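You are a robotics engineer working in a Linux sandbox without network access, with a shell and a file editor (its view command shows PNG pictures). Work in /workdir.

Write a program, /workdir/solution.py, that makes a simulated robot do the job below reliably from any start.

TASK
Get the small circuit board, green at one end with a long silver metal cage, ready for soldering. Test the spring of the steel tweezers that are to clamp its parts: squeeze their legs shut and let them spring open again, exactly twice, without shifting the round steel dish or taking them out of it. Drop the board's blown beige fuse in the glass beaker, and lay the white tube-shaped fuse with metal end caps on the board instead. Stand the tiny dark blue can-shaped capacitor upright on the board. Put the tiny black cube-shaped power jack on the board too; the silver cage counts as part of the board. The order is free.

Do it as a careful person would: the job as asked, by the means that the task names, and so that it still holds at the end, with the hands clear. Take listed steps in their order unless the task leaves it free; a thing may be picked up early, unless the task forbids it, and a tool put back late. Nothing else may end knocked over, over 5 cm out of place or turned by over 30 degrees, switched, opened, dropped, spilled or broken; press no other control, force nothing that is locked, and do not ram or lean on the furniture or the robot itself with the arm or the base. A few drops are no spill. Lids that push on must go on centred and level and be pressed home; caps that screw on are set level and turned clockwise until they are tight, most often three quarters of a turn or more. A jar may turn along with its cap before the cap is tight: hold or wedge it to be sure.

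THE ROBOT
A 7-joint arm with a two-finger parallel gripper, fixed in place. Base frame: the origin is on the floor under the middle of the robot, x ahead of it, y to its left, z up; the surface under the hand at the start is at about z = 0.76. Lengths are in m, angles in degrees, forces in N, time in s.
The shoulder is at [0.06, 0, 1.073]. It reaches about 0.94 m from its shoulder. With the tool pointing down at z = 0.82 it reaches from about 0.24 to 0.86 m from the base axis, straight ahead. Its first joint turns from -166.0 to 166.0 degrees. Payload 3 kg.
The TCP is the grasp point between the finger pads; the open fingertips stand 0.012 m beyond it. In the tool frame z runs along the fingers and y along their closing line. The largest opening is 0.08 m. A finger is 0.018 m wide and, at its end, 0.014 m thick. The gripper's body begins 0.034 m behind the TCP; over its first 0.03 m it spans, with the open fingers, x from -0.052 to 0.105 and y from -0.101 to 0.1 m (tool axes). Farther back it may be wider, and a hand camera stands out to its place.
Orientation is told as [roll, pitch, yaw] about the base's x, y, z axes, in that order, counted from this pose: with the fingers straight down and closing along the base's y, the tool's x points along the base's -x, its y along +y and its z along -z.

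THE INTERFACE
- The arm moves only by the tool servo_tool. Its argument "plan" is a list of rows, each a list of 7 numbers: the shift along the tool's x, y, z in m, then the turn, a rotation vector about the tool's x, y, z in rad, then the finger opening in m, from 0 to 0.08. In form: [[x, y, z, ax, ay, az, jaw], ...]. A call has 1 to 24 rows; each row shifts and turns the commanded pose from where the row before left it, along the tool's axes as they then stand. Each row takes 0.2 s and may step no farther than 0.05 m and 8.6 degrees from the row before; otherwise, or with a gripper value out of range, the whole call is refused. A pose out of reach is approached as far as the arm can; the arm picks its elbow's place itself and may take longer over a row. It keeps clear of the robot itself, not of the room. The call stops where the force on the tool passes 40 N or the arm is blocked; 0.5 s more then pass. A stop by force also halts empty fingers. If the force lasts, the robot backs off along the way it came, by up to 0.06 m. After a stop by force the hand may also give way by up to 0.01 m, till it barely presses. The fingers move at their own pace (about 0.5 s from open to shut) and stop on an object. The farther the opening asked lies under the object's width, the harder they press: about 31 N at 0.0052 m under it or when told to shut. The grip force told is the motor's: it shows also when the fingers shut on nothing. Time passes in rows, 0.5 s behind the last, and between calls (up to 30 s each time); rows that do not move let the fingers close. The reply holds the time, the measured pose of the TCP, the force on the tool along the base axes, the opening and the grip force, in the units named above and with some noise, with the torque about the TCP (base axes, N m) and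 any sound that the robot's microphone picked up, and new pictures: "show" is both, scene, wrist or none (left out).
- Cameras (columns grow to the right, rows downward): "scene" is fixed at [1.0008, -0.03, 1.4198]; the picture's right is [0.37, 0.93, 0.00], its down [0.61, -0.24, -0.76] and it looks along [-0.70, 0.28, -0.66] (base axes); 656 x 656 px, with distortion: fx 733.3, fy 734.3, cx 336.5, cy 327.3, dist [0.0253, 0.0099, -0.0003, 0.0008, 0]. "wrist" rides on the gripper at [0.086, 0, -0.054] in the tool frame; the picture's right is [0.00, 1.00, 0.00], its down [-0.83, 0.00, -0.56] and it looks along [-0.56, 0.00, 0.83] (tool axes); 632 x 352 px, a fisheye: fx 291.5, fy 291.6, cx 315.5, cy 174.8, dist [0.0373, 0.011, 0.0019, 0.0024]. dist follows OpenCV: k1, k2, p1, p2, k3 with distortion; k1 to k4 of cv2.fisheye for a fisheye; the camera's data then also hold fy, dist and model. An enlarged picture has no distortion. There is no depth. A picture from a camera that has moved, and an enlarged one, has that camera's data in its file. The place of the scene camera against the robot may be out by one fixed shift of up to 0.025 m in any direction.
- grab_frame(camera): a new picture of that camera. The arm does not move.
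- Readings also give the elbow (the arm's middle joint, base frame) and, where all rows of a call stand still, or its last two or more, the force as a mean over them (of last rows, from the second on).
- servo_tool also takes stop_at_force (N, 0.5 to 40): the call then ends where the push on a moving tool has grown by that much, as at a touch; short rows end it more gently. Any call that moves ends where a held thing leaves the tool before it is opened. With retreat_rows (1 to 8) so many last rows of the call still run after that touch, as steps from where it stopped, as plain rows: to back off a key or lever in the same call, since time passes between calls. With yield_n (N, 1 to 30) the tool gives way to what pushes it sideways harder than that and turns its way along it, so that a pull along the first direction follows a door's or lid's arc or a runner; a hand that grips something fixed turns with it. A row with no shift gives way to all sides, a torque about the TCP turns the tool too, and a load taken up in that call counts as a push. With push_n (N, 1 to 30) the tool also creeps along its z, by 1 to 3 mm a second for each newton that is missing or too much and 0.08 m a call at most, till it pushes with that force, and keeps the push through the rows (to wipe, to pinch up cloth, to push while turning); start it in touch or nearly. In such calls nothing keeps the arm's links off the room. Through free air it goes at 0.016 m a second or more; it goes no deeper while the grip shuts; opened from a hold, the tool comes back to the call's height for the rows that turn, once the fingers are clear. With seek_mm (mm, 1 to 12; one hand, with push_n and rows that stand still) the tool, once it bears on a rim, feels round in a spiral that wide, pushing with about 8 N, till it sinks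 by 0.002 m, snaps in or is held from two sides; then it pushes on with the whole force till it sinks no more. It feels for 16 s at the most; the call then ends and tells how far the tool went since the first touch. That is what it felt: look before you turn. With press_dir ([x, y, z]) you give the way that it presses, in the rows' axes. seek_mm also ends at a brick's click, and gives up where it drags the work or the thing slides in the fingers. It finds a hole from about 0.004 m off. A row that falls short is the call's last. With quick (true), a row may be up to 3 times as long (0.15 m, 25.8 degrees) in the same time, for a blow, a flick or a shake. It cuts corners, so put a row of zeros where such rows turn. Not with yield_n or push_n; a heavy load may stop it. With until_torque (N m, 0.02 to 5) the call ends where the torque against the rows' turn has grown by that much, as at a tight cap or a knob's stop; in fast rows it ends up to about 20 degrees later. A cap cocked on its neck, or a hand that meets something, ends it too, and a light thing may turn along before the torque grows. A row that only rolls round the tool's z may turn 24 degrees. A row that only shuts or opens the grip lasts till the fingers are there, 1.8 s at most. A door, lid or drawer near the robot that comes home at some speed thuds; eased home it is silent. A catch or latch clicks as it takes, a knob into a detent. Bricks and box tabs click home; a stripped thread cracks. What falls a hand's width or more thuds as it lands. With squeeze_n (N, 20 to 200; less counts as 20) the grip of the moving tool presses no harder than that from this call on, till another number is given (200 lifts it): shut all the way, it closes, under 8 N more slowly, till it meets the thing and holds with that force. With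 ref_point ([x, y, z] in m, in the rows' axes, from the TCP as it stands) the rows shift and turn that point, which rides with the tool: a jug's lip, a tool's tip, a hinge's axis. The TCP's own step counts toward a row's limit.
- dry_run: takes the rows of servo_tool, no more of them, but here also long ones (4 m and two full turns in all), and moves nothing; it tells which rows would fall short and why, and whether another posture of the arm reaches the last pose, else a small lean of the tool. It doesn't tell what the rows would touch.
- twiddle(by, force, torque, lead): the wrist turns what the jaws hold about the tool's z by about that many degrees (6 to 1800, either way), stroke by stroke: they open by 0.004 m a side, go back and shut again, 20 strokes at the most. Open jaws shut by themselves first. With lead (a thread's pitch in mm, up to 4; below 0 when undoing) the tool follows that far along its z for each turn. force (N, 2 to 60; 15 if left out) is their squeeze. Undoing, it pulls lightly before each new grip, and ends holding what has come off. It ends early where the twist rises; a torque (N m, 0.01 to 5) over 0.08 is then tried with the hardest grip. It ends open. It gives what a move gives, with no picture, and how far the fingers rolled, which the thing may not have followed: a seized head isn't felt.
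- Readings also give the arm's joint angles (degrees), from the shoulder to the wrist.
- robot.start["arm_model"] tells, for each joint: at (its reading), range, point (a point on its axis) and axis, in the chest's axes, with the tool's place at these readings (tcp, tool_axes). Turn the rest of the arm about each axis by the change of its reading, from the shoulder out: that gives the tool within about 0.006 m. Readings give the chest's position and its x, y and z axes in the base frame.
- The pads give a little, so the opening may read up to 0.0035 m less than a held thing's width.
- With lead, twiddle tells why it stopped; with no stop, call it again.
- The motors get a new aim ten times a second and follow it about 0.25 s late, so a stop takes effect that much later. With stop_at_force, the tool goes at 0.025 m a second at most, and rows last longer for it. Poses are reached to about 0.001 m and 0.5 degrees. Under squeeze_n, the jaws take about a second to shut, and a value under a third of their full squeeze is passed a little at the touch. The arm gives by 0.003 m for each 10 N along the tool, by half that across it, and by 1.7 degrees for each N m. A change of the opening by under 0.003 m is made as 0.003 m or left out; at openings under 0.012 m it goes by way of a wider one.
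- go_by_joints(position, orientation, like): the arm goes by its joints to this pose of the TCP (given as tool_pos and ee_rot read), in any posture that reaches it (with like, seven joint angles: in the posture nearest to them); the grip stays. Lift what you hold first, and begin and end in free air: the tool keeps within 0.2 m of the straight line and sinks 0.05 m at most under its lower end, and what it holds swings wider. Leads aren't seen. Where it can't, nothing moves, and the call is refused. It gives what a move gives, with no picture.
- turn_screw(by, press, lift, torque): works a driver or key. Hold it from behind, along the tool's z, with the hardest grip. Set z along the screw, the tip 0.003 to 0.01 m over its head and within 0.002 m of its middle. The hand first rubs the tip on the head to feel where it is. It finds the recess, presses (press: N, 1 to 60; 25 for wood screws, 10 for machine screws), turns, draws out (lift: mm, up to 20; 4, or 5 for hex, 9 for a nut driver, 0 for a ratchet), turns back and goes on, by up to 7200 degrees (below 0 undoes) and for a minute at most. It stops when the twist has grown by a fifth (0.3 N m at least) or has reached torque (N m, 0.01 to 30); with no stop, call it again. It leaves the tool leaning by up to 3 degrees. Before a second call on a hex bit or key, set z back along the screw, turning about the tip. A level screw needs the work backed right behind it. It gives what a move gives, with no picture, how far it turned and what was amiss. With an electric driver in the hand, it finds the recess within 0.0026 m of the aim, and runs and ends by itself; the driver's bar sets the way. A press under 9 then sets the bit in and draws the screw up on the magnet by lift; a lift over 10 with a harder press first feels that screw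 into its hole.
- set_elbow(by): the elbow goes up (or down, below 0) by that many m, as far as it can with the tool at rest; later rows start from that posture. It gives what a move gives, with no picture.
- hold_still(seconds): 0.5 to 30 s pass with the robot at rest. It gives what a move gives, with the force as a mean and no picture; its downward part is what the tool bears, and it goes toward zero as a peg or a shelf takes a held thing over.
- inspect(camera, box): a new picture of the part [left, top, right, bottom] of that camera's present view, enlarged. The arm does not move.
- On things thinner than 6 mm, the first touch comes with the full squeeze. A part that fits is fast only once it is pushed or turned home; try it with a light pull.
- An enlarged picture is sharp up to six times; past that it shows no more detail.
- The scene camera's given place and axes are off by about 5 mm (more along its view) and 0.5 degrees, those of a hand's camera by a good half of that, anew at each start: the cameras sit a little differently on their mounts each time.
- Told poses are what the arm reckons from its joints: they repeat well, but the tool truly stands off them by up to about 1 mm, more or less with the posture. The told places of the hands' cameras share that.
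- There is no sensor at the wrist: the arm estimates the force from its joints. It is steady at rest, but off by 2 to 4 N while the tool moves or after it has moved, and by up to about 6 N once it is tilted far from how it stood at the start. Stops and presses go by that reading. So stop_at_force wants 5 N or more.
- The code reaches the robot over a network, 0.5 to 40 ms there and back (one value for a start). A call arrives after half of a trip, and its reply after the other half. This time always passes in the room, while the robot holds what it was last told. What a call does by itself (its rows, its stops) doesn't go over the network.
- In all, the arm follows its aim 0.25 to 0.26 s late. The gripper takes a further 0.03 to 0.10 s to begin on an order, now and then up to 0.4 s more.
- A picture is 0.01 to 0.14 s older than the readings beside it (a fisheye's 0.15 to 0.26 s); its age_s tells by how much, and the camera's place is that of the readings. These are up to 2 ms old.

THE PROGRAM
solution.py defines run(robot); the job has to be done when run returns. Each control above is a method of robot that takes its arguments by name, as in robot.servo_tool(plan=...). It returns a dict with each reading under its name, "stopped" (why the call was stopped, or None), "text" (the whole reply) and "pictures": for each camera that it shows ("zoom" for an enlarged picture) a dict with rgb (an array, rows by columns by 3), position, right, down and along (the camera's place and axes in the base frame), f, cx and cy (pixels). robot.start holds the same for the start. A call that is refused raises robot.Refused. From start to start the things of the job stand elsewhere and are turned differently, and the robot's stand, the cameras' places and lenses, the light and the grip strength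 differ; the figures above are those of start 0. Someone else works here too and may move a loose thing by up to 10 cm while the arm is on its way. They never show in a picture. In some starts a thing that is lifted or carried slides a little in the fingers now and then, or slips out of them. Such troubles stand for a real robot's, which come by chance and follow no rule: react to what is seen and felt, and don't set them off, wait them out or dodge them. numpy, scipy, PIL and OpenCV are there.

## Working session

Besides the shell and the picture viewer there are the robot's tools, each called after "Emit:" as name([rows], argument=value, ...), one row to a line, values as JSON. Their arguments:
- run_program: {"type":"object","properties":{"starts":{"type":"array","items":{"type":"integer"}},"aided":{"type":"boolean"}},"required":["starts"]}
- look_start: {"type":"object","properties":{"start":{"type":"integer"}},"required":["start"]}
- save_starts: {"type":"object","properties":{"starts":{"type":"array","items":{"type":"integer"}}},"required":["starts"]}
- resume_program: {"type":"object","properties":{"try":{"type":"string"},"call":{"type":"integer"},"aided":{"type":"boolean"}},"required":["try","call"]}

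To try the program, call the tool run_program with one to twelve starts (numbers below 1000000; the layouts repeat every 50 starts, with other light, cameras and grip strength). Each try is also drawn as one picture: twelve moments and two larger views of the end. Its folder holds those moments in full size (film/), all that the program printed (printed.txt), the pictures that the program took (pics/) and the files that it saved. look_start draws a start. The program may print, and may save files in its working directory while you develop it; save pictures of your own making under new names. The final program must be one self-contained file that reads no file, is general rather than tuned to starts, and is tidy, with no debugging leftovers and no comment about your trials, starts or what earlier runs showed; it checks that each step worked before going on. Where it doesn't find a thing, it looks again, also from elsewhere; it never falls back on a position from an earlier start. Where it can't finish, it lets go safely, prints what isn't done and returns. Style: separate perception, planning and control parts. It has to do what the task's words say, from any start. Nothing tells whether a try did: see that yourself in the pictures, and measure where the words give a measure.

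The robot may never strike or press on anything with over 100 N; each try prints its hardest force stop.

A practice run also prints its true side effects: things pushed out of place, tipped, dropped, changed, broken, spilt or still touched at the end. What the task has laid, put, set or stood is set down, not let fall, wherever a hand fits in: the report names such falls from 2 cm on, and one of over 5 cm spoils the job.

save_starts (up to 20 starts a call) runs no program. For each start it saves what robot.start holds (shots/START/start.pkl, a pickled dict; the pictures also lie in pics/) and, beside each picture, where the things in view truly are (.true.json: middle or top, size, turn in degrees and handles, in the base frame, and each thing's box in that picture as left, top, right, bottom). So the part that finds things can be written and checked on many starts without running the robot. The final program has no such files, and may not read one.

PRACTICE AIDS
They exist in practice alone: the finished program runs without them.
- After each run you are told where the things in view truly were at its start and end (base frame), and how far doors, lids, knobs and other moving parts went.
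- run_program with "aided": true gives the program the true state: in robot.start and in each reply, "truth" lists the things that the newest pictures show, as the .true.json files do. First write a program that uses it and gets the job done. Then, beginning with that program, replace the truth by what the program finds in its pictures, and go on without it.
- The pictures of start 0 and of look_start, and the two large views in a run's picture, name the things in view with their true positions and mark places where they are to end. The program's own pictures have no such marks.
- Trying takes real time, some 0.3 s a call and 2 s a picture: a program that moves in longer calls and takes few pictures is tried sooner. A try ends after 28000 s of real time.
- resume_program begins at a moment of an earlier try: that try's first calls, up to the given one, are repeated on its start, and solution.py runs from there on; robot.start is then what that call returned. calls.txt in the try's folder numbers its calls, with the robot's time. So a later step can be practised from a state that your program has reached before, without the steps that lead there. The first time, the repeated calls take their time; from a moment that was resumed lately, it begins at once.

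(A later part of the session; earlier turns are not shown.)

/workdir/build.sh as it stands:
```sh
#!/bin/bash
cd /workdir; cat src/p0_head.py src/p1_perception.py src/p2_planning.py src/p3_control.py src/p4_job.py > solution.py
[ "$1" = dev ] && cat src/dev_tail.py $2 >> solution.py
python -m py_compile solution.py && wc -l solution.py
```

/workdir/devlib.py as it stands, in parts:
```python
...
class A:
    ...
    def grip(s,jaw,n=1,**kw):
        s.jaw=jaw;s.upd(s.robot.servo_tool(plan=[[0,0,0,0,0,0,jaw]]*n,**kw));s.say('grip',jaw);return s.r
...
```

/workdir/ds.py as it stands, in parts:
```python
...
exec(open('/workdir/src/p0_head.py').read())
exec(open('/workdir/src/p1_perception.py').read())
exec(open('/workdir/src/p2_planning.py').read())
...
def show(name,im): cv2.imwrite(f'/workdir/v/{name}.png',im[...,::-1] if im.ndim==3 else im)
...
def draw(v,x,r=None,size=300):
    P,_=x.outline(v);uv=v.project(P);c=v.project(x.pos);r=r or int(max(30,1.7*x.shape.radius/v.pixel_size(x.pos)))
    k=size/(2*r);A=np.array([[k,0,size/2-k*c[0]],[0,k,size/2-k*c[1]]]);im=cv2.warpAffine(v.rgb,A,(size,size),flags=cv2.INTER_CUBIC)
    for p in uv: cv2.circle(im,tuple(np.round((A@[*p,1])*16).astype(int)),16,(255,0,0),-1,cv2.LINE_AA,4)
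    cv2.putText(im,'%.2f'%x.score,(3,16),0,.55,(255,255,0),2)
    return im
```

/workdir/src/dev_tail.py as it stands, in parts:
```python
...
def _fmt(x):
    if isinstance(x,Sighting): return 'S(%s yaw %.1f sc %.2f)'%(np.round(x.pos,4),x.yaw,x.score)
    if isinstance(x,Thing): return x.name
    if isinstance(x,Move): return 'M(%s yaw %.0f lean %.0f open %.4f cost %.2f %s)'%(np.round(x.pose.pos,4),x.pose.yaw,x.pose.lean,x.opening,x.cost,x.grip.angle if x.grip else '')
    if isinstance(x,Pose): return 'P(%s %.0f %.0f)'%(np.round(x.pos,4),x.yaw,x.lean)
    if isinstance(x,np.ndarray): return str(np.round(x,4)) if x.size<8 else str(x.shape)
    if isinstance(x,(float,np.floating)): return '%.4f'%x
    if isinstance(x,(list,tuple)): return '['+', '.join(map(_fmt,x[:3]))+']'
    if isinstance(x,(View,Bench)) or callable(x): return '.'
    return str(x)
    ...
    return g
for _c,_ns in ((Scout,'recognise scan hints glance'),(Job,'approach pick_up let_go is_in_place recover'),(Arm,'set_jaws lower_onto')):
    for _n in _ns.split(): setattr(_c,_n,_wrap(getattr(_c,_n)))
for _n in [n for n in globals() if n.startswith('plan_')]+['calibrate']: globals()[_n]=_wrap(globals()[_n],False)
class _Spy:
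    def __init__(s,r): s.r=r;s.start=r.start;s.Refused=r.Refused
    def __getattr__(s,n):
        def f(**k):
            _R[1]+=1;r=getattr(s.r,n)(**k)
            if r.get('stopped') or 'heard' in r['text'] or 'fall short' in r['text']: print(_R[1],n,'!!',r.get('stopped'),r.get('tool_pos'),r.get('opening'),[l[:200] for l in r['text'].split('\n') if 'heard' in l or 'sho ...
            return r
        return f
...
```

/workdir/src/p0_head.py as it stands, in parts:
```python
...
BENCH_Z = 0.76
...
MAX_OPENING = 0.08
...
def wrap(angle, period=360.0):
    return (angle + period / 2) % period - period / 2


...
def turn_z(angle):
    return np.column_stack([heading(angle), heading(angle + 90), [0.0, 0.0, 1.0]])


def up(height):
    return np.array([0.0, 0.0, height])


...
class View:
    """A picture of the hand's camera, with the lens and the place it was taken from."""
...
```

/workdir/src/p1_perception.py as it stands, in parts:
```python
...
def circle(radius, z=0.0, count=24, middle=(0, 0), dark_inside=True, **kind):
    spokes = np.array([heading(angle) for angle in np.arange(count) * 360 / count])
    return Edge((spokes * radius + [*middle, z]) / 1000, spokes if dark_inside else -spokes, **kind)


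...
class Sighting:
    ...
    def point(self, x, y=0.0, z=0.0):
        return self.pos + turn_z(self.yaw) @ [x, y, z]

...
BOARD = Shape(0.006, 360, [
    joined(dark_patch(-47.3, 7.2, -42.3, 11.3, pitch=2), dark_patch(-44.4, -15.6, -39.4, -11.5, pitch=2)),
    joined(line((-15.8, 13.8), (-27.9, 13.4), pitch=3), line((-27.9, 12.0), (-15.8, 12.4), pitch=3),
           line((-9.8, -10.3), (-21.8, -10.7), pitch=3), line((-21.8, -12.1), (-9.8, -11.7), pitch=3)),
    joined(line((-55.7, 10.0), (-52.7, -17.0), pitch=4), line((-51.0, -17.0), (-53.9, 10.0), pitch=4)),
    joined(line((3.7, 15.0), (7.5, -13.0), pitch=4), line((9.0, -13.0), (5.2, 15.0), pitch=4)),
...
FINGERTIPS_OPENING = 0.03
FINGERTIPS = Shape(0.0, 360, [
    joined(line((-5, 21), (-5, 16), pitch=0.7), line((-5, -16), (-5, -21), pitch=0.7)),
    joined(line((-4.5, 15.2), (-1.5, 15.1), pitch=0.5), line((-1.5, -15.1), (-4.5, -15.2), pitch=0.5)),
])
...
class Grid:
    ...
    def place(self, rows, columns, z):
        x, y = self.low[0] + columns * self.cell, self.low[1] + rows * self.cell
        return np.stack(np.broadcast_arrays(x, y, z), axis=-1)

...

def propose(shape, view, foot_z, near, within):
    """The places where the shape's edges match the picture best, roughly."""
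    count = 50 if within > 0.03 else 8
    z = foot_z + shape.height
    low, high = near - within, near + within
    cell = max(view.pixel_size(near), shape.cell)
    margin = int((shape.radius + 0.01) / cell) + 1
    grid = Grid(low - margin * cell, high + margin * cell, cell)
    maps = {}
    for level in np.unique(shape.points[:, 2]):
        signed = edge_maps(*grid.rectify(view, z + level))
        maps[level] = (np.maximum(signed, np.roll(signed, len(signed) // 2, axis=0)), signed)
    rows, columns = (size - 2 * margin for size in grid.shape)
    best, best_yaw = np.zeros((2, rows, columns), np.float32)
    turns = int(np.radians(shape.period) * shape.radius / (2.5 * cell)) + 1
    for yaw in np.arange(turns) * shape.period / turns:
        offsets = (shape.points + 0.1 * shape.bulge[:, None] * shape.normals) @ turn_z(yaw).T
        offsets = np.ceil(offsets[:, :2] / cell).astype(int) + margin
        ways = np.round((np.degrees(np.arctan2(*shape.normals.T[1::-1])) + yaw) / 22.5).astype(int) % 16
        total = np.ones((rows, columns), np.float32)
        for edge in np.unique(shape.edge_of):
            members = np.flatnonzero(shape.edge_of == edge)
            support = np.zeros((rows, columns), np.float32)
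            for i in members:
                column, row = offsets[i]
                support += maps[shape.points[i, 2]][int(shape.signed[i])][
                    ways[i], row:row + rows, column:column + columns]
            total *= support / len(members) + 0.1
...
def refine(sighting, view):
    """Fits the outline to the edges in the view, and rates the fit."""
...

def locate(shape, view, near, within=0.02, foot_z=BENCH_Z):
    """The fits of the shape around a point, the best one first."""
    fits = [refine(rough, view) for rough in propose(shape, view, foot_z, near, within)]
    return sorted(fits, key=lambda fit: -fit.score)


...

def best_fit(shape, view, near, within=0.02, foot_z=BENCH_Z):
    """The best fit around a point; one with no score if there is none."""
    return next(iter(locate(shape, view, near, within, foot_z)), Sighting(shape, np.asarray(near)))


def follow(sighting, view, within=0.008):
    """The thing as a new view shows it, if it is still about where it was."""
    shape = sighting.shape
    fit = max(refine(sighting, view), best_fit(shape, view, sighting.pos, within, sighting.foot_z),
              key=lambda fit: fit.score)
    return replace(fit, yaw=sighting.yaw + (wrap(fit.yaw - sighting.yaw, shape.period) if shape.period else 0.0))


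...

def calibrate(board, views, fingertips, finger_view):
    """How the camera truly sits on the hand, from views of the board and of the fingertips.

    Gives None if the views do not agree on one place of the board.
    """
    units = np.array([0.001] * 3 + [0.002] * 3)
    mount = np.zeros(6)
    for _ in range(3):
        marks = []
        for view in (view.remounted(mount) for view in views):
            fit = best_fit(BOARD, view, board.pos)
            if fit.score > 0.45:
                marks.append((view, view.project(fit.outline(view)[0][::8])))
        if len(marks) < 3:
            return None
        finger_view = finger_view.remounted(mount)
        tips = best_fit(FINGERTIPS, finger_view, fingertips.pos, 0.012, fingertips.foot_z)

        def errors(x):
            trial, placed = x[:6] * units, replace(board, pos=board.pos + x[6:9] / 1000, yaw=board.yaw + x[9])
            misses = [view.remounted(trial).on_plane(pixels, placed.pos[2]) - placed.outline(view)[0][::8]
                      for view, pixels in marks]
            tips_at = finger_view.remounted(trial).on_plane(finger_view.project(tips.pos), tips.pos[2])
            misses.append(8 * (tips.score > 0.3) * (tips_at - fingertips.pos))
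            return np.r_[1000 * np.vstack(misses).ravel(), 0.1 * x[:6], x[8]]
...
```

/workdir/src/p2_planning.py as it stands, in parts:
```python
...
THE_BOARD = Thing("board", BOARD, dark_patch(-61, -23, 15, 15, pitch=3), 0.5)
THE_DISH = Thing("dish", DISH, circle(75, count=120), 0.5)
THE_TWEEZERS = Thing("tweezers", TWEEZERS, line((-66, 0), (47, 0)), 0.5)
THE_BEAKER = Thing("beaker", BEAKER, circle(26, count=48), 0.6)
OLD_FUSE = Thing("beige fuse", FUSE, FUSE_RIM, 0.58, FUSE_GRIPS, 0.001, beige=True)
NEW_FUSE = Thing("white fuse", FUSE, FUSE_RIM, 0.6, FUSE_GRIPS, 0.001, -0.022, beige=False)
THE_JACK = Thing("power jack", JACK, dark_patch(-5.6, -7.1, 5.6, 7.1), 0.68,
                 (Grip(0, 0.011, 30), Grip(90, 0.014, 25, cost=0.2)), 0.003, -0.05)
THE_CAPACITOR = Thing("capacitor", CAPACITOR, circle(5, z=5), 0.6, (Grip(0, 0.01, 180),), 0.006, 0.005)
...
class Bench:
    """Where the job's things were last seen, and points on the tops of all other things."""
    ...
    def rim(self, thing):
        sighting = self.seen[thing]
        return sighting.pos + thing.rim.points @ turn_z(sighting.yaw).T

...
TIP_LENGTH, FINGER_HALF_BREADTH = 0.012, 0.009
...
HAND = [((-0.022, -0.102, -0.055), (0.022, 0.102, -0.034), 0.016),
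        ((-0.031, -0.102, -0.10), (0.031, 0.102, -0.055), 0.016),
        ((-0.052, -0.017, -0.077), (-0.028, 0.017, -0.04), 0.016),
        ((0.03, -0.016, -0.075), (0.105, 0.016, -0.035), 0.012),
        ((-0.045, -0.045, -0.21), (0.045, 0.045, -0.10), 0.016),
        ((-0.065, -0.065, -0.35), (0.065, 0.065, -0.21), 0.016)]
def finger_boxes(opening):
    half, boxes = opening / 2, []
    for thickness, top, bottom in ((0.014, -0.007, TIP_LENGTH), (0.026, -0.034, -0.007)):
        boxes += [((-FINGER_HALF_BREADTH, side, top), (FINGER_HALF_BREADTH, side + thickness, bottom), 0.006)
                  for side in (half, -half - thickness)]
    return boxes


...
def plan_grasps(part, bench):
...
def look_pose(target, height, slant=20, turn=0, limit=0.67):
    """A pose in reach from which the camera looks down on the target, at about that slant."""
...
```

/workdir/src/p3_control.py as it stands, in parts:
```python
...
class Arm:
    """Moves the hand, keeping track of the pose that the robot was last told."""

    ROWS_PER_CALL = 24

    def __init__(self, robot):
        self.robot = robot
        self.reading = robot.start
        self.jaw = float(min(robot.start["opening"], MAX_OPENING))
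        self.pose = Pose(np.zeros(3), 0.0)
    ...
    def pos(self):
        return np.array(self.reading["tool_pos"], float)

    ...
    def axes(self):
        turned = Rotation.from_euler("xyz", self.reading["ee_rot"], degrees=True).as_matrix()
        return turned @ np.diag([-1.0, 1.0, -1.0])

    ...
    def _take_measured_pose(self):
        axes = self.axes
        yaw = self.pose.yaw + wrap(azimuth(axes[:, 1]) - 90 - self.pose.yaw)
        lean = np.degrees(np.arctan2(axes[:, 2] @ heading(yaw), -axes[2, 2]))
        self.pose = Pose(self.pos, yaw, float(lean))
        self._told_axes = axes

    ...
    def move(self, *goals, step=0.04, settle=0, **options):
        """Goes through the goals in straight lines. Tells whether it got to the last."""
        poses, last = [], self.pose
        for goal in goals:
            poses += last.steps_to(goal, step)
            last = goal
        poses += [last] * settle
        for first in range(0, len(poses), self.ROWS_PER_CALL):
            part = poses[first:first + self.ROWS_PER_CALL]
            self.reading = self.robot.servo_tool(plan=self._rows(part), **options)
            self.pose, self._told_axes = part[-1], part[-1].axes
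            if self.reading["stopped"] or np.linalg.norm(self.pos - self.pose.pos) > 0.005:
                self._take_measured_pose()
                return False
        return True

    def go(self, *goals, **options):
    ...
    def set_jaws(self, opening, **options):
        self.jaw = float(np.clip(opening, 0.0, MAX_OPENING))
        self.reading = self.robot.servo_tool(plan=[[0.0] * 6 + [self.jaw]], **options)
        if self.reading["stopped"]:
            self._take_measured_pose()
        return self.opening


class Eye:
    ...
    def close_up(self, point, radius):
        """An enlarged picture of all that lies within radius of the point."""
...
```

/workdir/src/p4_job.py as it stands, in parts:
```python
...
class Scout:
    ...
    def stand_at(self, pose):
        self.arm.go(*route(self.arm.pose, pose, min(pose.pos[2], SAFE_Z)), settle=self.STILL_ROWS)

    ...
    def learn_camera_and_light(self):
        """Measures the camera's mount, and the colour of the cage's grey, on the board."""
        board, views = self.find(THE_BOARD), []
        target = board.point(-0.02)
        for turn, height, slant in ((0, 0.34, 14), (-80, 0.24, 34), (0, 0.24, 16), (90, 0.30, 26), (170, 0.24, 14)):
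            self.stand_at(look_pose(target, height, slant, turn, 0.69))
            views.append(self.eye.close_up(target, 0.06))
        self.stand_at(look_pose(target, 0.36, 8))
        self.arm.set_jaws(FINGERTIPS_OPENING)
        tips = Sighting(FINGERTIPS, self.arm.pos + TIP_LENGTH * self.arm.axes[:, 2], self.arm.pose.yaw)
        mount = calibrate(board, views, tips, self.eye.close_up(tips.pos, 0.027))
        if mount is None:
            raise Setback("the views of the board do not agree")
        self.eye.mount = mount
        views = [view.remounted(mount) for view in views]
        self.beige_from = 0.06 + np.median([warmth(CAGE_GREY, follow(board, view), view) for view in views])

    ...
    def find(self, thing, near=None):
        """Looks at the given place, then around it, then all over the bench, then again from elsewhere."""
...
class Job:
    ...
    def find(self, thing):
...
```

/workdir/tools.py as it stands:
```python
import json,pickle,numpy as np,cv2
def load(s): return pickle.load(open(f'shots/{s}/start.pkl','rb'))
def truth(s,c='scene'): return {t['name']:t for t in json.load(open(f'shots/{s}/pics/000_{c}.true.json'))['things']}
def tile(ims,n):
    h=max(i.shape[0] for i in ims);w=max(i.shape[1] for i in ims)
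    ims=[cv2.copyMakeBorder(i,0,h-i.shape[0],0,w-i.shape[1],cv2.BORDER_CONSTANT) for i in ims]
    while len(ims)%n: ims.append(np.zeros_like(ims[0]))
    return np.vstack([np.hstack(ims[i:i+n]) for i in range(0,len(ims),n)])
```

```bash
cd /workdir && cat runs/008_start1/pics/041_zoom.json; echo; cat >> ds.py <<'EOF'
import json,glob,os
def pic(run,name):
    d=json.load(open(f'/workdir/runs/{run}/pics/{name}.json'));d['rgb']=cv2.imread(f'/workdir/runs/{run}/pics/{name}.png')[...,::-1];return d
def names(run,kind='zoom'): return sorted([os.path.basename(f)[:-4] for f in glob.glob(f'/workdir/runs/{run}/pics/*_{kind}.png')],key=lambda n:int(n.split('_')[0]))
EOF
cat > t7.py <<'EOF'
from ds import *
run='008_start1';N=names(run);N=N[13:19];print(N)
V=[View(pic(run,n)) for n in N];ims=[]
for v in V[:5]:
    b=best_fit(BOARD,v,np.array([.46,.345,.766]));print(b.pos.round(4),round(b.yaw,1),round(b.score,2),v.pos.round(3),v.picture.get('age_s'));ims.append(draw(v,b,size=400))
t=best_fit(FINGERTIPS,V[5],np.array([0.4728,0.3819,1.0562]),.012,1.0562);print(t.pos,t.yaw,t.score);ims.append(draw(V[5],t,size=400))
show('a',tile(ims,3))
EOF
python t7.py
```

```text
{"position": [0.3788, 0.3066, 1.1005], "right": [-0.6263, 0.7796, 0.0003], "down": [0.6447, 0.5177, 0.5624], "along": [0.4383, 0.3524, -0.8268], "f": 1596.6, "cx": 315.8, "cy": 912.1, "age_s": 0.211}
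['041_zoom', '043_zoom', '046_zoom', '048_zoom', '051_zoom', '056_zoom']
[0.4587 0.3457 0.766 ] 314.6 0.78 [0.379 0.307 1.1  ] 0.211
[0.4606 0.3453 0.766 ] 314.7 0.61 [0.323 0.466 1.001] 0.224
[0.4583 0.3453 0.766 ] 314.7 0.53 [0.392 0.316 1.001] 0.228
[0.4584 0.3456 0.766 ] 314.7 0.72 [0.537 0.245 1.062] 0.218
[0.4609 0.3453 0.766 ] 314.7 0.59 [0.498 0.388 1.002] 0.231
[0.46646684 0.38324139 1.0562    ] 230.81999383471225 0.6851809889256091
```

View /workdir/v/a.png

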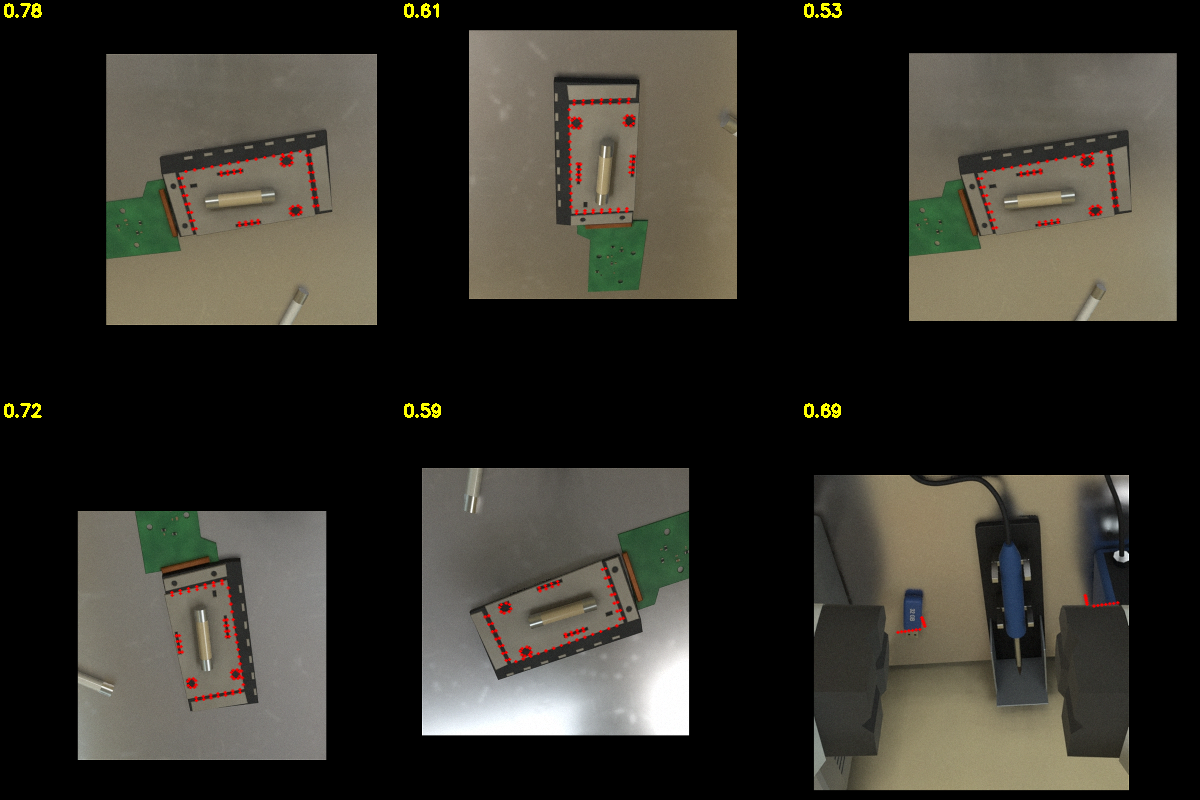

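```bash
cd /workdir && python - <<'EOF'
import re
def sub(f,a,b):
    s=open(f).read();assert s.count(a)==1,(f,a,s.count(a));open(f,'w').write(s.replace(a,b))
P='src/p1_perception.py'
sub(P,'''def propose(shape, view, foot_z, near, within):
    """The places where the shape's edges match the picture best, roughly."""''','''def propose(shape, view, foot_z, near, within, about_yaw):
    """The places where the shape's edges match the picture best, roughly; at any yaw unless one is given."""''')
sub(P,'''    turns = int(np.radians(shape.period) * shape.radius / (2.5 * cell)) + 1
    for yaw in np.arange(turns) * shape.period / turns:
''','''    turns = int(np.radians(shape.period) * shape.radius / (2.5 * cell)) + 1
    yaws = np.arange(turns) * shape.period / turns
    if about_yaw is not None and shape.period:
        yaws = about_yaw + yaws[abs(wrap(yaws, shape.period)) < 10]
    for yaw in yaws:
''')
sub(P,'''def locate(shape, view, near, within=0.02, foot_z=BENCH_Z):''','''def locate(shape, view, near, within=0.02, foot_z=BENCH_Z, about_yaw=None):''')
sub(P,'''propose(shape, view, foot_z, near, within)]''','''propose(shape, view, foot_z, near, within, about_yaw)]''')
sub(P,'''def best_fit(shape, view, near, within=0.02, foot_z=BENCH_Z):
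    """The best fit around a point; one with no score if there is none."""
    return next(iter(locate(shape, view, near, within, foot_z)), Sighting(shape, np.asarray(near)))


''','')
sub(P,'''    fit = max(refine(sighting, view), best_fit(shape, view, sighting.pos, within, sighting.foot_z),
              key=lambda fit: fit.score)
''','''    fits = [refine(sighting, view), *locate(shape, view, sighting.pos, within, sighting.foot_z, sighting.yaw)]
    fit = max(fits, key=lambda fit: fit.score)
''')
sub(P,'''def calibrate(board, views, fingertips, finger_view):
    """How the camera truly sits on the hand, from views of the board and of the fingertips.

    Gives None if the views do not agree on one place of the board.
    """
    units = np.array([0.001] * 3 + [0.002] * 3)
    mount = np.zeros(6)
''','''def calibrate(board, views, finger_views):
    """How the camera truly sits on the hand, from views of the board and of the fingertips.

    Each view of the fingertips comes with their true place. Gives None if the views do not agree.
    """
    units = np.array([0.001] * 3 + [0.002] * 3)
    mount = np.zeros(6)
    fingertips, finger_view = max(finger_views, key=lambda pair: follow(*pair, 0.01).score)
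''')
sub(P,'''fit = best_fit(BOARD, view, board.pos)''','''fit = follow(board, view, 0.02)''')
sub(P,'''tips = best_fit(FINGERTIPS, finger_view, fingertips.pos, 0.012, fingertips.foot_z)''','''tips = follow(fingertips, finger_view, 0.01)''')
J='src/p4_job.py'
sub(J,'''        board, views = self.find(THE_BOARD), []
        target = board.point(-0.02)
''','''        arm, eye, views, finger_views = self.arm, self.eye, [], []
        board = self.find(THE_BOARD)
        target = board.point(-0.02)
        arm.set_jaws(FINGERTIPS_OPENING)
''')
sub(J,'''            views.append(self.eye.close_up(target, 0.06))
        self.stand_at(look_pose(target, 0.36, 8))
        self.arm.set_jaws(FINGERTIPS_OPENING)
        tips = Sighting(FINGERTIPS, self.arm.pos + TIP_LENGTH * self.arm.axes[:, 2], self.arm.pose.yaw)
        mount = calibrate(board, views, tips, self.eye.close_up(tips.pos, 0.027))
''','''            views.append(eye.close_up(target, 0.06))
            if height < 0.32:
                tips = Sighting(FINGERTIPS, arm.pos + TIP_LENGTH * arm.axes[:, 2], arm.pose.yaw)
                finger_views.append((tips, eye.close_up(tips.pos, 0.027)))
        arm.set_jaws(MAX_OPENING)
        mount = calibrate(board, views, finger_views)
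''')
sub(J,"        self.eye.mount = mount\n","        eye.mount = mount\n")
C='src/p3_control.py'
sub(C,'''    """Moves the hand, keeping track of the pose that the robot was last told."""''','''    """Moves the hand. Each move starts from the measured pose, so that errors do not add up."""''')
sub(C,'''        poses += [last] * settle
''','''        poses += [last] * settle
        arrived = True
''')
sub(C,'''            if self.reading["stopped"] or np.linalg.norm(self.pos - self.pose.pos) > 0.005:
                self._take_measured_pose()
                return False
        return True
''','''            arrived = not self.reading["stopped"] and np.linalg.norm(self.pos - self.pose.pos) < 0.012
            if not arrived:
                break
        self._take_measured_pose()
        return arrived
''')
D='src/dev_tail.py'
s=open(D).read()
s=s.replace("class _Spy:",'''import pickle as _pk
def _dump(f):
    @_f.wraps(f)
    def g(*a):
        b=a[-1];_pk.dump(dict(seen={t.name:(x.pos,x.yaw,x.score) for t,x in b.seen.items()},clutter=b.clutter.astype('f4'),args=[x.name if isinstance(x,Thing) else _fmt(x) for x in a[:-1]]),open('bench_%03d_%s.pkl'%(_R[1],f.__name__),'wb'));return f(*a)
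    return g
for _n in [n for n in globals() if n.startswith('plan_')]: globals()[_n]=_dump(globals()[_n])
_cal=calibrate
def calibrate(board,views,fv):
    print('fingers',[(round(follow(*p,.01).score,2),np.round(((follow(*p,.01).pos-p[0].pos)@turn_z(p[0].yaw))[:2]*1e3,1).tolist()) for p in fv],file=_LOG);return _cal(board,views,fv)
class _Spy:''')
s=s.replace("for _c,_ns in ((Scout,'recognise scan hints glance')","for _c,_ns in ((Scout,'scan hints glance')")
s=s.replace("map(_fmt,x[:3])","map(_fmt,x[:2])")
open(D,'w').write(s)
EOF
cat >> ds.py <<'EOF'
def best_fit(shape, view, near, within=0.02, foot_z=BENCH_Z):
    return next(iter(locate(shape, view, near, within, foot_z)), Sighting(shape, np.asarray(near)))
THINGS={t.name:t for t in (THE_BOARD,THE_DISH,THE_TWEEZERS,THE_BEAKER,OLD_FUSE,NEW_FUSE,THE_JACK,THE_CAPACITOR)}
def bench_of(f):
    d=pickle.load(open(f,'rb'));b=Bench();b.clutter=d['clutter'].astype(float)
    for n,(p,y,s) in d['seen'].items(): b.seen[THINGS[n]]=Sighting(THINGS[n].shape,p,y,s)
    return b,d['args']
def plot(b,c,half=.3,size=700,moves=()):
    im=np.full((size,size,3),255,np.uint8);k=size/2/half
    f=lambda p:(int(size/2-(p[1]-c[1])*k),int(size/2-(p[0]-c[0])*k))
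    for p in b.clutter[np.argsort(b.clutter[:,2])]:
        col=cv2.applyColorMap(np.uint8([[np.clip(np.sqrt(max(p[2]-.76,0)/.2),0,1)*255]]),cv2.COLORMAP_JET)[0,0][::-1]
        cv2.circle(im,f(p),2,tuple(map(int,col)),-1)
    for t in b.seen:
        for p in b.rim(t): cv2.circle(im,f(p),1,(0,0,0),-1)
    for m in moves:
        for lo,hi,_ in HAND[:4]+finger_boxes(m.opening):
            P=np.array(list(product(*zip(lo,hi))))@m.pose.axes.T+m.pose.pos
            cv2.polylines(im,[cv2.convexHull(np.array([f(p) for p in P]))],True,(255,0,255),1)
    return im
EOF
./build.sh dev; cat t6.py
```

```text
1375 solution.py
from ds import *
import time
M=mounts()
for s,n in ((2,'white ceramic fuse'),(2,'blue capacitor'),(4,'white ceramic fuse'),(10,'white ceramic fuse'),(10,'blue capacitor'),(15,'white ceramic fuse'),(5,'white ceramic fuse'),(3,'blue capacitor')):
    D=data(s);T=D[-1]['truth'];c=np.array(T[n]['centre']);th=NEW_FUSE if 'fuse' in n else THE_CAPACITOR
    Z=[View(d['pic'],M[s]) for d in D if d['tag']=='scan '+n];F=[View(d['pic'],M[s]) for d in D if d['tag']=='frame '+n]
    x=confirm(best_fit(th.shape,Z[0],c),Z);B=Bench()
    B.note(THE_BOARD,Sighting(BOARD,at_height(T['card slot board']['centre'],.766),T['card slot board']['yaw']))
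    B.note(th,x,obstacles_around(x.pos,Z,F));t=time.time()
    G=plan_grasps(th,B);t1=time.time()
    print(s,n,round(x.score,2),round(x.yaw),len(B.clutter),[(round(g.pose.yaw),g.pose.lean,round(g.opening,3),round(g.cost,1),g.grip.angle) for g in G[:3]],round(t1-t,1))
    if G:
        P=plan_placings(th,G[0],G[0].pose.pos[2]-.76,B);t2=time.time();r=carrying_route(G[0].backed_off(.05),P[0].backed_off(.1),B.obstacles(th))
        print('    ',P[0].pose,round(P[0].cost,2),round(t2-t1,1),[round(p.pos[2],3) for p in r],round(time.time()-t2,1))
```

Emit:
run_program(starts=[0,15])

```text
start 0: the program ran to its end; ended at 552 s after 296 calls; force stops 0; side effects: none; picture: runs/009_start0/film.png
truly, at the start (base frame, m): tweezers leg middle [0.6, 0.17, 0.778], turned to -0.0 degrees (shut 0.0, open 5.0); beige ceramic fuse middle [0.387, 0.419, 0.769], turned -45.0 degrees; small glass beaker middle [0.291, 0.254, 0.788], turned -23.0 degrees; blue capacitor middle [0.61, 0.364, 0.77], turned -43.0 degrees; card slot board middle [0.401, 0.405, 0.763], turned -45.0 degrees; white ceramic fuse middle [0.721, 0.307, 0.763], turned 120.0 degrees; spare power jack middle [0.488, 0.079, 0.765], turned 89.0 degrees; grey penlight cell middle [0.493, 0.483, 0.767], turned 49.0 degrees; blue penlight cell middle [0.444, 0.533, 0.767], turned 35.0 degrees; coin cell middle [0.373, 0.547, 0.762], turned -45.0 degrees; spare processor chip middle [0.387, 0.596, 0.762], turned -39.0 degrees
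truly, at the end (base frame, m): tweezers leg middle [0.599, 0.17, 0.778], turned to -0.0 degrees (shut 0.0, open 5.0); beige ceramic fuse middle [0.29, 0.255, 0.772], turned -138.0 degrees; small glass beaker middle [0.291, 0.254, 0.788], turned -23.0 degrees; blue capacitor middle [0.401, 0.401, 0.776], turned -119.0 degrees; card slot board middle [0.401, 0.405, 0.763], turned -45.0 degrees; white ceramic fuse middle [0.382, 0.418, 0.769], turned 136.0 degrees; spare power jack middle [0.362, 0.439, 0.771], turned -135.0 degrees; coin cell middle [0.373, 0.547, 0.762], turned -45.0 degrees; grey penlight cell middle [0.493, 0.483, 0.767], turned 49.0 degrees; blue penlight cell middle [0.444, 0.533, 0.767], turned 35.0 degrees
truly, parts that move: tweezers leg turns from 0 (shut) to 5 (open) degrees: -0 at the start, -0 to 5.3 on the way, -0 at the end; multimeter dial turns from 0 (shut) to 144 (open) degrees: 0 at the start, 0 to 0 on the way, 0 at the end; brush slider slides from 0 (shut) to 19 (open) mm: 0 at the start, 0 to 0 on the way, 0 at the end; supply volts knob turns from 0 (shut) to 270 (open) degrees: 0 at the start, 0 to 0 on the way, 0 at the end; supply power switch turns from 0 (shut) to 40 (open) degrees: -0 at the start, -0 to -0 on the way, -0 at the end; supply current limit knob turns from 0 (shut) to 270 (open) degrees: 0 at the start, 0 to 0 on the way, 0 at the end; solder station heat knob turns from 0 (shut) to 180 (open) degrees: 0 at the start, 0 to 0 on the way, 0 at the end; top left parts cabinet drawer slides from 0 (shut) to 125 (open) mm: 0 at the start, 0 to 0 on the way, 0 at the end
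Trouble in move_part: the jaws did not close on the white fuse
The board is ready for soldering.

start 15: the program ran to its end; ended at 735 s after 405 calls; force stops 0; side effects: none; picture: runs/009_start15/film.png
truly, at the start (base frame, m): tweezers leg middle [0.75, 0.091, 0.778], turned to -0.0 degrees (shut 0.0, open 5.0); beige ceramic fuse middle [0.537, 0.34, 0.769], turned -45.0 degrees; small glass beaker middle [0.33, 0.277, 0.788], turned -14.0 degrees; blue capacitor middle [0.643, 0.326, 0.77], turned 121.0 degrees; card slot board middle [0.551, 0.326, 0.763], turned -45.0 degrees; white ceramic fuse middle [0.828, 0.357, 0.763], turned -153.0 degrees; spare power jack middle [0.6, 0.174, 0.765], turned 81.0 degrees; coin cell middle [0.523, 0.467, 0.762], turned -45.0 degrees; blue penlight cell middle [0.593, 0.453, 0.767], turned 35.0 degrees; grey penlight cell middle [0.643, 0.404, 0.767], turned 49.0 degrees; spare processor chip middle [0.537, 0.517, 0.762], turned -39.0 degrees
truly, at the end (base frame, m): tweezers leg middle [0.75, 0.092, 0.778], turned to -0.0 degrees (shut 0.0, open 5.0); beige ceramic fuse middle [0.33, 0.279, 0.772], turned 46.0 degrees; small glass beaker middle [0.33, 0.277, 0.788], turned -14.0 degrees; blue capacitor middle [0.552, 0.322, 0.776], turned 51.0 degrees; card slot board middle [0.551, 0.326, 0.763], turned -45.0 degrees; white ceramic fuse middle [0.828, 0.357, 0.763], turned -153.0 degrees; spare power jack middle [0.513, 0.36, 0.771], turned 45.0 degrees; coin cell middle [0.523, 0.467, 0.762], turned -45.0 degrees
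truly, parts that move: tweezers leg turns from 0 (shut) to 5 (open) degrees: -0 at the start, -0 to 5.3 on the way, -0 at the end; multimeter dial turns from 0 (shut) to 144 (open) degrees: 0 at the start, 0 to 0 on the way, 0 at the end; brush slider slides from 0 (shut) to 19 (open) mm: 0 at the start, 0 to 0 on the way, 0 at the end; solder station heat knob turns from 0 (shut) to 180 (open) degrees: 0 at the start, 0 to 0 on the way, 0 at the end; supply volts knob turns from 0 (shut) to 270 (open) degrees: 0 at the start, 0 to 0 on the way, 0 at the end; supply current limit knob turns from 0 (shut) to 270 (open) degrees: 0 at the start, 0 to 0 on the way, 0 at the end; supply power switch turns from 0 (shut) to 40 (open) degrees: -0 at the start, -0 to -0 on the way, -0 at the end; middle left parts cabinet drawer slides from 0 (shut) to 125 (open) mm: 0 at the start, 0 to 0 on the way, 0 at the end
The tweezers is not where it was; looking again.
Trouble in move_part: the hand has no free way to the white fuse
Trouble in move_part: the hand has no free way to the white fuse
Trouble in move_part: the hand has no free way to the white fuse
Trouble in move_part: the hand has no free way to the white fuse
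Trouble in move_part: the hand has no free way to the white fuse
Trouble in move_part: the hand has no free way to the white fuse
Trouble in move_part: the hand has no free way to the white fuse
Trouble in move_part: the hand has no free way to the white fuse
Trouble in move_part: the hand has no free way to the white fuse
Trouble in move_part: the hand has no free way to the white fuse
Not done: the white fuse is not on the board.
```

```bash
cd /workdir; cut -c1-200 runs/009_start0/log.txt; grep -E "fingers|calib|tweez" runs/009_start15/log.txt | cut -c1-200
```

```text
1 set_jaws 0.0800 -> 0.0799
19 hints board [., .] -> [[0.4036 0.4039 0.766 ], [-0.1366  0.6245  0.766 ]]
31 scan board [0.4036 0.4039 0.766 ] 0 -> S([0.4019 0.4034 0.766 ] yaw 315.0 sc 0.99)
32 set_jaws 0.0300 -> 0.0303
47 set_jaws 0.0800 -> 0.0799
fingers [(0.98, [-1.1, -1.4]), (0.97, [-0.8, -0.6]), (0.99, [-0.3, -0.1]), (0.72, [-3.6, 0.8])]
47 calibrate S([0.4019 0.4034 0.766 ] yaw 315.0 sc 0.99) [., .] [[S([0.3236 0.4588 0.9338] yaw -32.9 sc 0.00), .], [S([0.3999 0.43   0.9345] yaw 47.0 sc 0.00), .]] -> [-0.0006  0.0009  0.0009  0.004  
60 scan board [0.4019 0.4034 0.766 ] 0 -> S([0.3996 0.4051 0.766 ] yaw 314.9 sc 1.00)
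60 hints dish [., .] -> [[0.6134 0.1654 0.802 ]]
72 scan dish [0.6134 0.1654 0.802 ] 0 -> S([0.6125 0.1644 0.802 ] yaw 0.0 sc 0.98)
84 scan tweezers [0.6125 0.1644 0.802 ] 0 -> S([0.6125 0.1644 0.781 ] yaw 315.0 sc 0.84)
84 plan_squeezes . -> [M([0.6125 0.1644 0.7885] yaw -45 lean 0 open 0.0300 cost 0.30 ), M([0.6125 0.1644 0.7885] yaw 135 lean 0 open 0.0300 cost 0.60 )]
86 set_jaws 0.0300 -> 0.0300
88 glance tweezers -> S([0.6119 0.1647 0.781 ] yaw 315.2 sc 0.89)
90 glance tweezers -> S([0.6112 0.1652 0.781 ] yaw 315.1 sc 0.91)
91 approach tweezers . -> M([0.6112 0.1652 0.7885] yaw -45 lean 0 open 0.0300 cost 0.30 )
92 lower_onto P([0.6112 0.1652 0.7885] -45 0) 0.0030 -> 0.0003
93 servo_tool !! None [0.6109, 0.1656, 0.7888] 0.0019 ['heard: click']
93 set_jaws 0.0000 -> 0.0019
95 set_jaws 0.0300 -> 0.0296
97 servo_tool !! None [0.6109, 0.1657, 0.7889] 0.0019 ['heard: click']
97 set_jaws 0.0000 -> 0.0019
99 set_jaws 0.0300 -> 0.0296
101 hints beaker [., .] -> [[0.2899 0.2537 0.815 ], [0.6017 0.4604 0.815 ]]
113 scan beaker [0.2899 0.2537 0.815 ] 0 -> S([0.29   0.2533 0.815 ] yaw -0.0 sc 0.92)
125 scan beige fuse [0.3855 0.4192 0.766 ] 0 -> S([0.3861 0.4187 0.7692] yaw 135.4 sc 0.81)
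125 plan_grasps beige fuse . -> [M([0.3861 0.4187 0.779 ] yaw 135 lean 0 open 0.0204 cost 0.44 90), M([0.3861 0.4187 0.779 ] yaw -45 lean 0 open 0.0204 cost 0.46 90)]
127 set_jaws 0.0204 -> 0.0207
129 glance beige fuse -> S([0.3864 0.4193 0.7692] yaw 134.7 sc 0.82)
131 glance beige fuse -> S([0.3868 0.4194 0.7692] yaw 135.1 sc 0.84)
132 approach beige fuse . -> M([0.3868 0.4194 0.779 ] yaw 135 lean 0 open 0.0204 cost 0.44 90)
133 lower_onto P([0.3868 0.4194 0.779 ] 135 0) 0.0030 -> -0.0004
134 set_jaws 0.0000 -> 0.0048
135 pick_up beige fuse -> 0.0125
135 plan_drops M([0.3868 0.4195 0.7786] yaw 135 lean -0 open 0.0204 cost 0.44 90) . -> [M([0.29   0.2533 0.832 ] yaw 45 lean 0 open 0.0163 cost 0.02 ), M([0.29   0.2533 0.832 ] yaw 30 lean 0 open 0.01
138 glance beaker -> S([0.2904 0.2533 0.815 ] yaw -0.0 sc 0.71)
140 glance beaker -> S([0.2906 0.2535 0.815 ] yaw -0.0 sc 0.66)
141 approach beaker . -> M([0.2906 0.2535 0.832 ] yaw 45 lean 0 open 0.0163 cost 0.02 )
142 lower_onto P([0.2906 0.2535 0.832 ] 45 0) 0.0030 -> -0.0007
143 set_jaws 0.0163 -> 0.0159
145 let_go beige fuse M([0.2906 0.2535 0.832 ] yaw 45 lean 0 open 0.0163 cost 0.02 ) -> None
145 hints white fuse [., .] -> [[0.721  0.3068 0.7632], [0.6618 0.3103 0.7632]]
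157 scan white fuse [0.721  0.3068 0.7632] 0 -> S([0.7206 0.3065 0.7632] yaw 120.2 sc 0.91)
157 plan_grasps white fuse . -> [M([0.7206 0.3065 0.773 ] yaw 25 lean 0 open 0.0463 cost 3.22 0), M([0.7206 0.3065 0.774 ] yaw 30 lean -10 open 0.0460 cost 3.77 0)]
159 set_jaws 0.0463 -> 0.0459
161 glance white fuse -> S([0.7208 0.3063 0.7632] yaw 120.3 sc 0.93)
163 glance white fuse -> S([0.7213 0.3066 0.7632] yaw 120.2 sc 0.92)
164 approach white fuse . -> M([0.7213 0.3066 0.773 ] yaw 25 lean 0 open 0.0463 cost 3.22 0)
165 lower_onto P([0.7213 0.3066 0.773 ] 25 0) 0.0030 -> -0.0003
166 set_jaws 0.0000 -> 0.0000
167 set_jaws 0.0463 -> 0.0459
167 pick_up RAISED Setback('the jaws did not close on the white fuse')
168 recover -> None
173 scan white fuse [0.7213 0.3066 0.7632] 0 -> None
177 hints white fuse [., .] -> [[0.7054 0.3941 0.7632], [0.7872 0.5606 0.7632]]
189 scan white fuse [0.7054 0.3941 0.7632] 0 -> S([0.7052 0.3937 0.7632] yaw 113.5 sc 0.87)
189 plan_grasps white fuse . -> [M([0.7052 0.3937 0.7749] yaw 153 lean -30 open 0.0385 cost 9.96 90), M([0.7052 0.3937 0.7749] yaw 148 lean -30 open 0.0367 cost 10.68 90)]
191 set_jaws 0.0385 -> 0.0381
194 glance white fuse -> S([0.7055 0.3941 0.7632] yaw 113.8 sc 0.82)
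196 glance white fuse -> S([0.7053 0.3946 0.7632] yaw 113.8 sc 0.92)
197 approach white fuse . -> M([0.7053 0.3946 0.7749] yaw 154 lean -30 open 0.0385 cost 9.96 90)
198 lower_onto P([0.7053 0.3946 0.7749] 154 -30) 0.0030 -> 0.0003
199 set_jaws 0.0000 -> 0.0052
200 pick_up white fuse -> 0.0161
200 plan_placings white fuse M([0.7052 0.394  0.7752] yaw 154 lean -30 open 0.0385 cost 9.96 90) 0.0161 . -> [M([0.3819 0.4185 0.7821] yaw 135 lean -30 open 0.0163 cost 0.44 ), M([0.3819 0.4185 0.7821
203 glance board -> S([0.4001 0.4052 0.766 ] yaw 314.9 sc 0.99)
205 glance board -> S([0.4    0.4058 0.766 ] yaw 314.9 sc 0.87)
206 approach board . -> M([0.3823 0.4193 0.7821] yaw 135 lean -30 open 0.0163 cost 0.44 )
207 servo_tool !! stopped in row 8: the force on the tool changed by as much as was asked; the commanded pose now lies on the row's line, as far along as the tool got [0.3824, 0.4195, 0.7816] 0.0048 [
207 lower_onto P([0.3823 0.4193 0.7791] 135 -30) 0.0015 -> 0.0025
209 set_jaws 0.0163 -> 0.0159
211 let_go white fuse M([0.3823 0.4193 0.7821] yaw 135 lean -30 open 0.0163 cost 0.44 ) -> None
211 hints power jack [., .] -> [[0.4869 0.0789 0.771 ], [ 0.7517 -0.1011  0.771 ]]
224 scan power jack [0.4869 0.0789 0.771 ] 0 -> S([0.4874 0.079  0.771 ] yaw 89.3 sc 0.98)
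224 plan_grasps power jack . -> [M([0.4874 0.079  0.775 ] yaw -1 lean 0 open 0.0252 cost 0.05 0), M([0.4874 0.079  0.775 ] yaw 4 lean 0 open 0.0263 cost 0.23 0)]
226 set_jaws 0.0252 -> 0.0248
228 glance power jack -> S([0.4873 0.0785 0.771 ] yaw 89.5 sc 0.85)
230 glance power jack -> S([0.4879 0.0785 0.771 ] yaw 89.3 sc 0.75)
231 approach power jack . -> M([0.4879 0.0785 0.775 ] yaw -1 lean 0 open 0.0252 cost 0.05 0)
232 lower_onto P([0.4879 0.0785 0.775 ] -1 0) 0.0030 -> -0.0002
233 set_jaws 0.0000 -> 0.0104
234 pick_up power jack -> 0.0149
234 plan_placings power jack M([0.4879 0.0787 0.7748] yaw -1 lean -0 open 0.0252 cost 0.05 0) 0.0149 . -> [M([0.3626 0.4391 0.7809] yaw 135 lean -0 open 0.0210 cost 0.43 ), M([0.3626 0.4391 0.7809] ya
238 glance board -> S([0.4001 0.4056 0.766 ] yaw 314.9 sc 0.99)
240 glance board -> S([0.4002 0.4057 0.766 ] yaw 315.0 sc 1.00)
241 approach board . -> M([0.3628 0.439  0.7809] yaw 135 lean -0 open 0.0210 cost 0.43 )
242 servo_tool !! stopped in row 7: the force on the tool changed by as much as was asked; the commanded pose now lies on the row's line, as far along as the tool got [0.3622, 0.4394, 0.7805] 0.0104 [
242 lower_onto P([0.3628 0.439  0.7779] 135 -0) 0.0015 -> 0.0026
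244 set_jaws 0.0210 -> 0.0211
246 let_go power jack M([0.3628 0.439  0.7809] yaw 135 lean -0 open 0.0210 cost 0.43 ) -> None
246 hints capacitor [., .] -> [[0.6094 0.3635 0.776 ], [-0.0093  0.7535  0.776 ]]
259 scan capacitor [0.6094 0.3635 0.776 ] 0 -> S([0.6097 0.3638 0.776 ] yaw 0.0 sc 0.96)
259 plan_grasps capacitor . -> [M([0.6097 0.3638 0.778 ] yaw 30 lean 0 open 0.0240 cost 0.00 0), M([0.6097 0.3638 0.778 ] yaw 35 lean 0 open 0.0240 cost 0.02 0)]
261 set_jaws 0.0240 -> 0.0241
263 glance capacitor -> S([0.6101 0.3639 0.776 ] yaw 0.0 sc 0.85)
265 glance capacitor -> S([0.6103 0.3637 0.776 ] yaw 0.0 sc 0.79)
266 approach capacitor . -> M([0.6103 0.3637 0.778 ] yaw 30 lean 0 open 0.0240 cost 0.00 0)
267 lower_onto P([0.6103 0.3637 0.778 ] 30 0) 0.0030 -> 0.0001
268 set_jaws 0.0000 -> 0.0089
269 pick_up capacitor -> 0.0181
269 plan_placings capacitor M([0.61   0.364  0.7781] yaw 30 lean 0 open 0.0240 cost 0.00 0) 0.0181 . -> [M([0.4016 0.4001 0.7841] yaw -45 lean 0 open 0.0200 cost 0.45 ), M([0.4016 0.4001 0.7841] yaw 1
272 glance board -> S([0.3992 0.4052 0.766 ] yaw 314.9 sc 0.95)
274 glance board -> S([0.3992 0.4055 0.766 ] yaw 314.9 sc 0.92)
275 approach board . -> M([0.4006 0.3998 0.7841] yaw -45 lean 0 open 0.0200 cost 0.45 )
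276 lower_onto P([0.4006 0.3998 0.7811] -45 0) 0.0015 -> 0.0026
277 set_jaws 0.0200 -> 0.0200
279 let_go capacitor M([0.4006 0.3998 0.7841] yaw -45 lean 0 open 0.0200 cost 0.45 ) -> None
283 is_in_place beige fuse -> True
287 is_in_place white fuse -> True
291 is_in_place power jack -> True
295 is_in_place capacitor -> True
real 592 cpu 201 calls 296
fingers [(0.87, [-5.6, 0.0]), (0.81, [-5.5, -0.4]), (0.76, [-5.5, -0.7]), (0.85, [-6.0, -0.4])]
47 calibrate S([0.5482 0.3239 0.766 ] yaw 314.8 sc 0.99) [., .] [[S([0.4827 0.3943 0.9333] yaw -47.5 sc 0.00), .], [S([0.5486 0.3466 0.9342] yaw 32.1 sc 0.00), .]] -> [ 0.0002  0.0034 -0.0015 -0.0006 
84 scan tweezers [0.7631 0.0861 0.802 ] 0 -> S([0.762  0.0871 0.781 ] yaw 314.9 sc 0.84)
88 glance tweezers -> S([0.7587 0.0903 0.781 ] yaw 315.1 sc 0.87)
90 glance tweezers -> S([0.7638 0.0846 0.781 ] yaw 315.0 sc 0.92)
114 scan tweezers [0.7632 0.0861 0.802 ] 0 -> S([0.761  0.0885 0.781 ] yaw 315.0 sc 0.86)
118 glance tweezers -> S([0.7614 0.0878 0.781 ] yaw 315.2 sc 0.90)
120 glance tweezers -> S([0.7592 0.0894 0.781 ] yaw 314.9 sc 0.92)
121 approach tweezers . -> M([0.7592 0.0894 0.7885] yaw -45 lean 0 open 0.0300 cost 0.26 )
```

```bash
cd /workdir && ls runs/009_start15/*.pkl | head -8; grep -E "white" runs/009_start15/log.txt | head -4 | cut -c1-200; cat > t8.py <<'EOF'
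from ds import *
import sys
ims=[]
for f in sys.argv[1:]:
    b,a=bench_of(f);t=THINGS[a[0]];G=plan_grasps(t,b);print(f,[(round(g.pose.yaw),g.pose.lean,round(g.opening,3),round(g.cost,1),g.grip.angle) for g in G])
    ims.append(plot(b,b.seen[t].pos,.22,600,G[:1]))
show('a',tile(ims,2))
EOF
python t8.py runs/009_start0/bench_157*pkl runs/009_start0/bench_189*pkl $(ls runs/009_start15/*grasps.pkl | sed -n '2p;4p')
```

```text
runs/009_start15/bench_084_plan_squeezes.pkl
runs/009_start15/bench_114_plan_squeezes.pkl
runs/009_start15/bench_156_plan_grasps.pkl
runs/009_start15/bench_166_plan_drops.pkl
runs/009_start15/bench_188_plan_grasps.pkl
runs/009_start15/bench_201_plan_grasps.pkl
runs/009_start15/bench_214_plan_grasps.pkl
runs/009_start15/bench_227_plan_grasps.pkl
176 hints white fuse [., .] -> [[0.8286 0.3573 0.7632], [0.6587 0.4154 0.7632]]
188 scan white fuse [0.8286 0.3573 0.7632] 0 -> S([0.8283 0.3577 0.7632] yaw 27.4 sc 0.83)
188 plan_grasps white fuse . -> []
188 approach RAISED Setback('the hand has no free way to the white fuse')
runs/009_start0/bench_157_plan_grasps.pkl [(25, 0, np.float64(0.046), np.float64(3.2), 0), (30, -10, np.float64(0.046), np.float64(3.8), 0), (90, 10, np.float64(0.035), np.float64(3.9), 90), (30, 0, np.float64(0.046), np.float64(3.9), 0), (35, -10, np.float64(0.046), np.float64(3.9), 0), (25, -10, np.float64(0.046), np.float64(4.0), 0)]
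runs/009_start0/bench_189_plan_grasps.pkl [(153, -30, np.float64(0.038), np.float64(10.0), 90), (148, -30, np.float64(0.037), np.float64(10.7), 90), (-27, 20, np.float64(0.038), np.float64(12.1), 90), (-32, 20, np.float64(0.037), np.float64(12.3), 90), (153, -40, np.float64(0.038), np.float64(12.5), 90), (158, -30, np.float64(0.04), np.float64(12.5), 90)]
runs/009_start15/bench_188_plan_grasps.pkl []
runs/009_start15/bench_214_plan_grasps.pkl []
```

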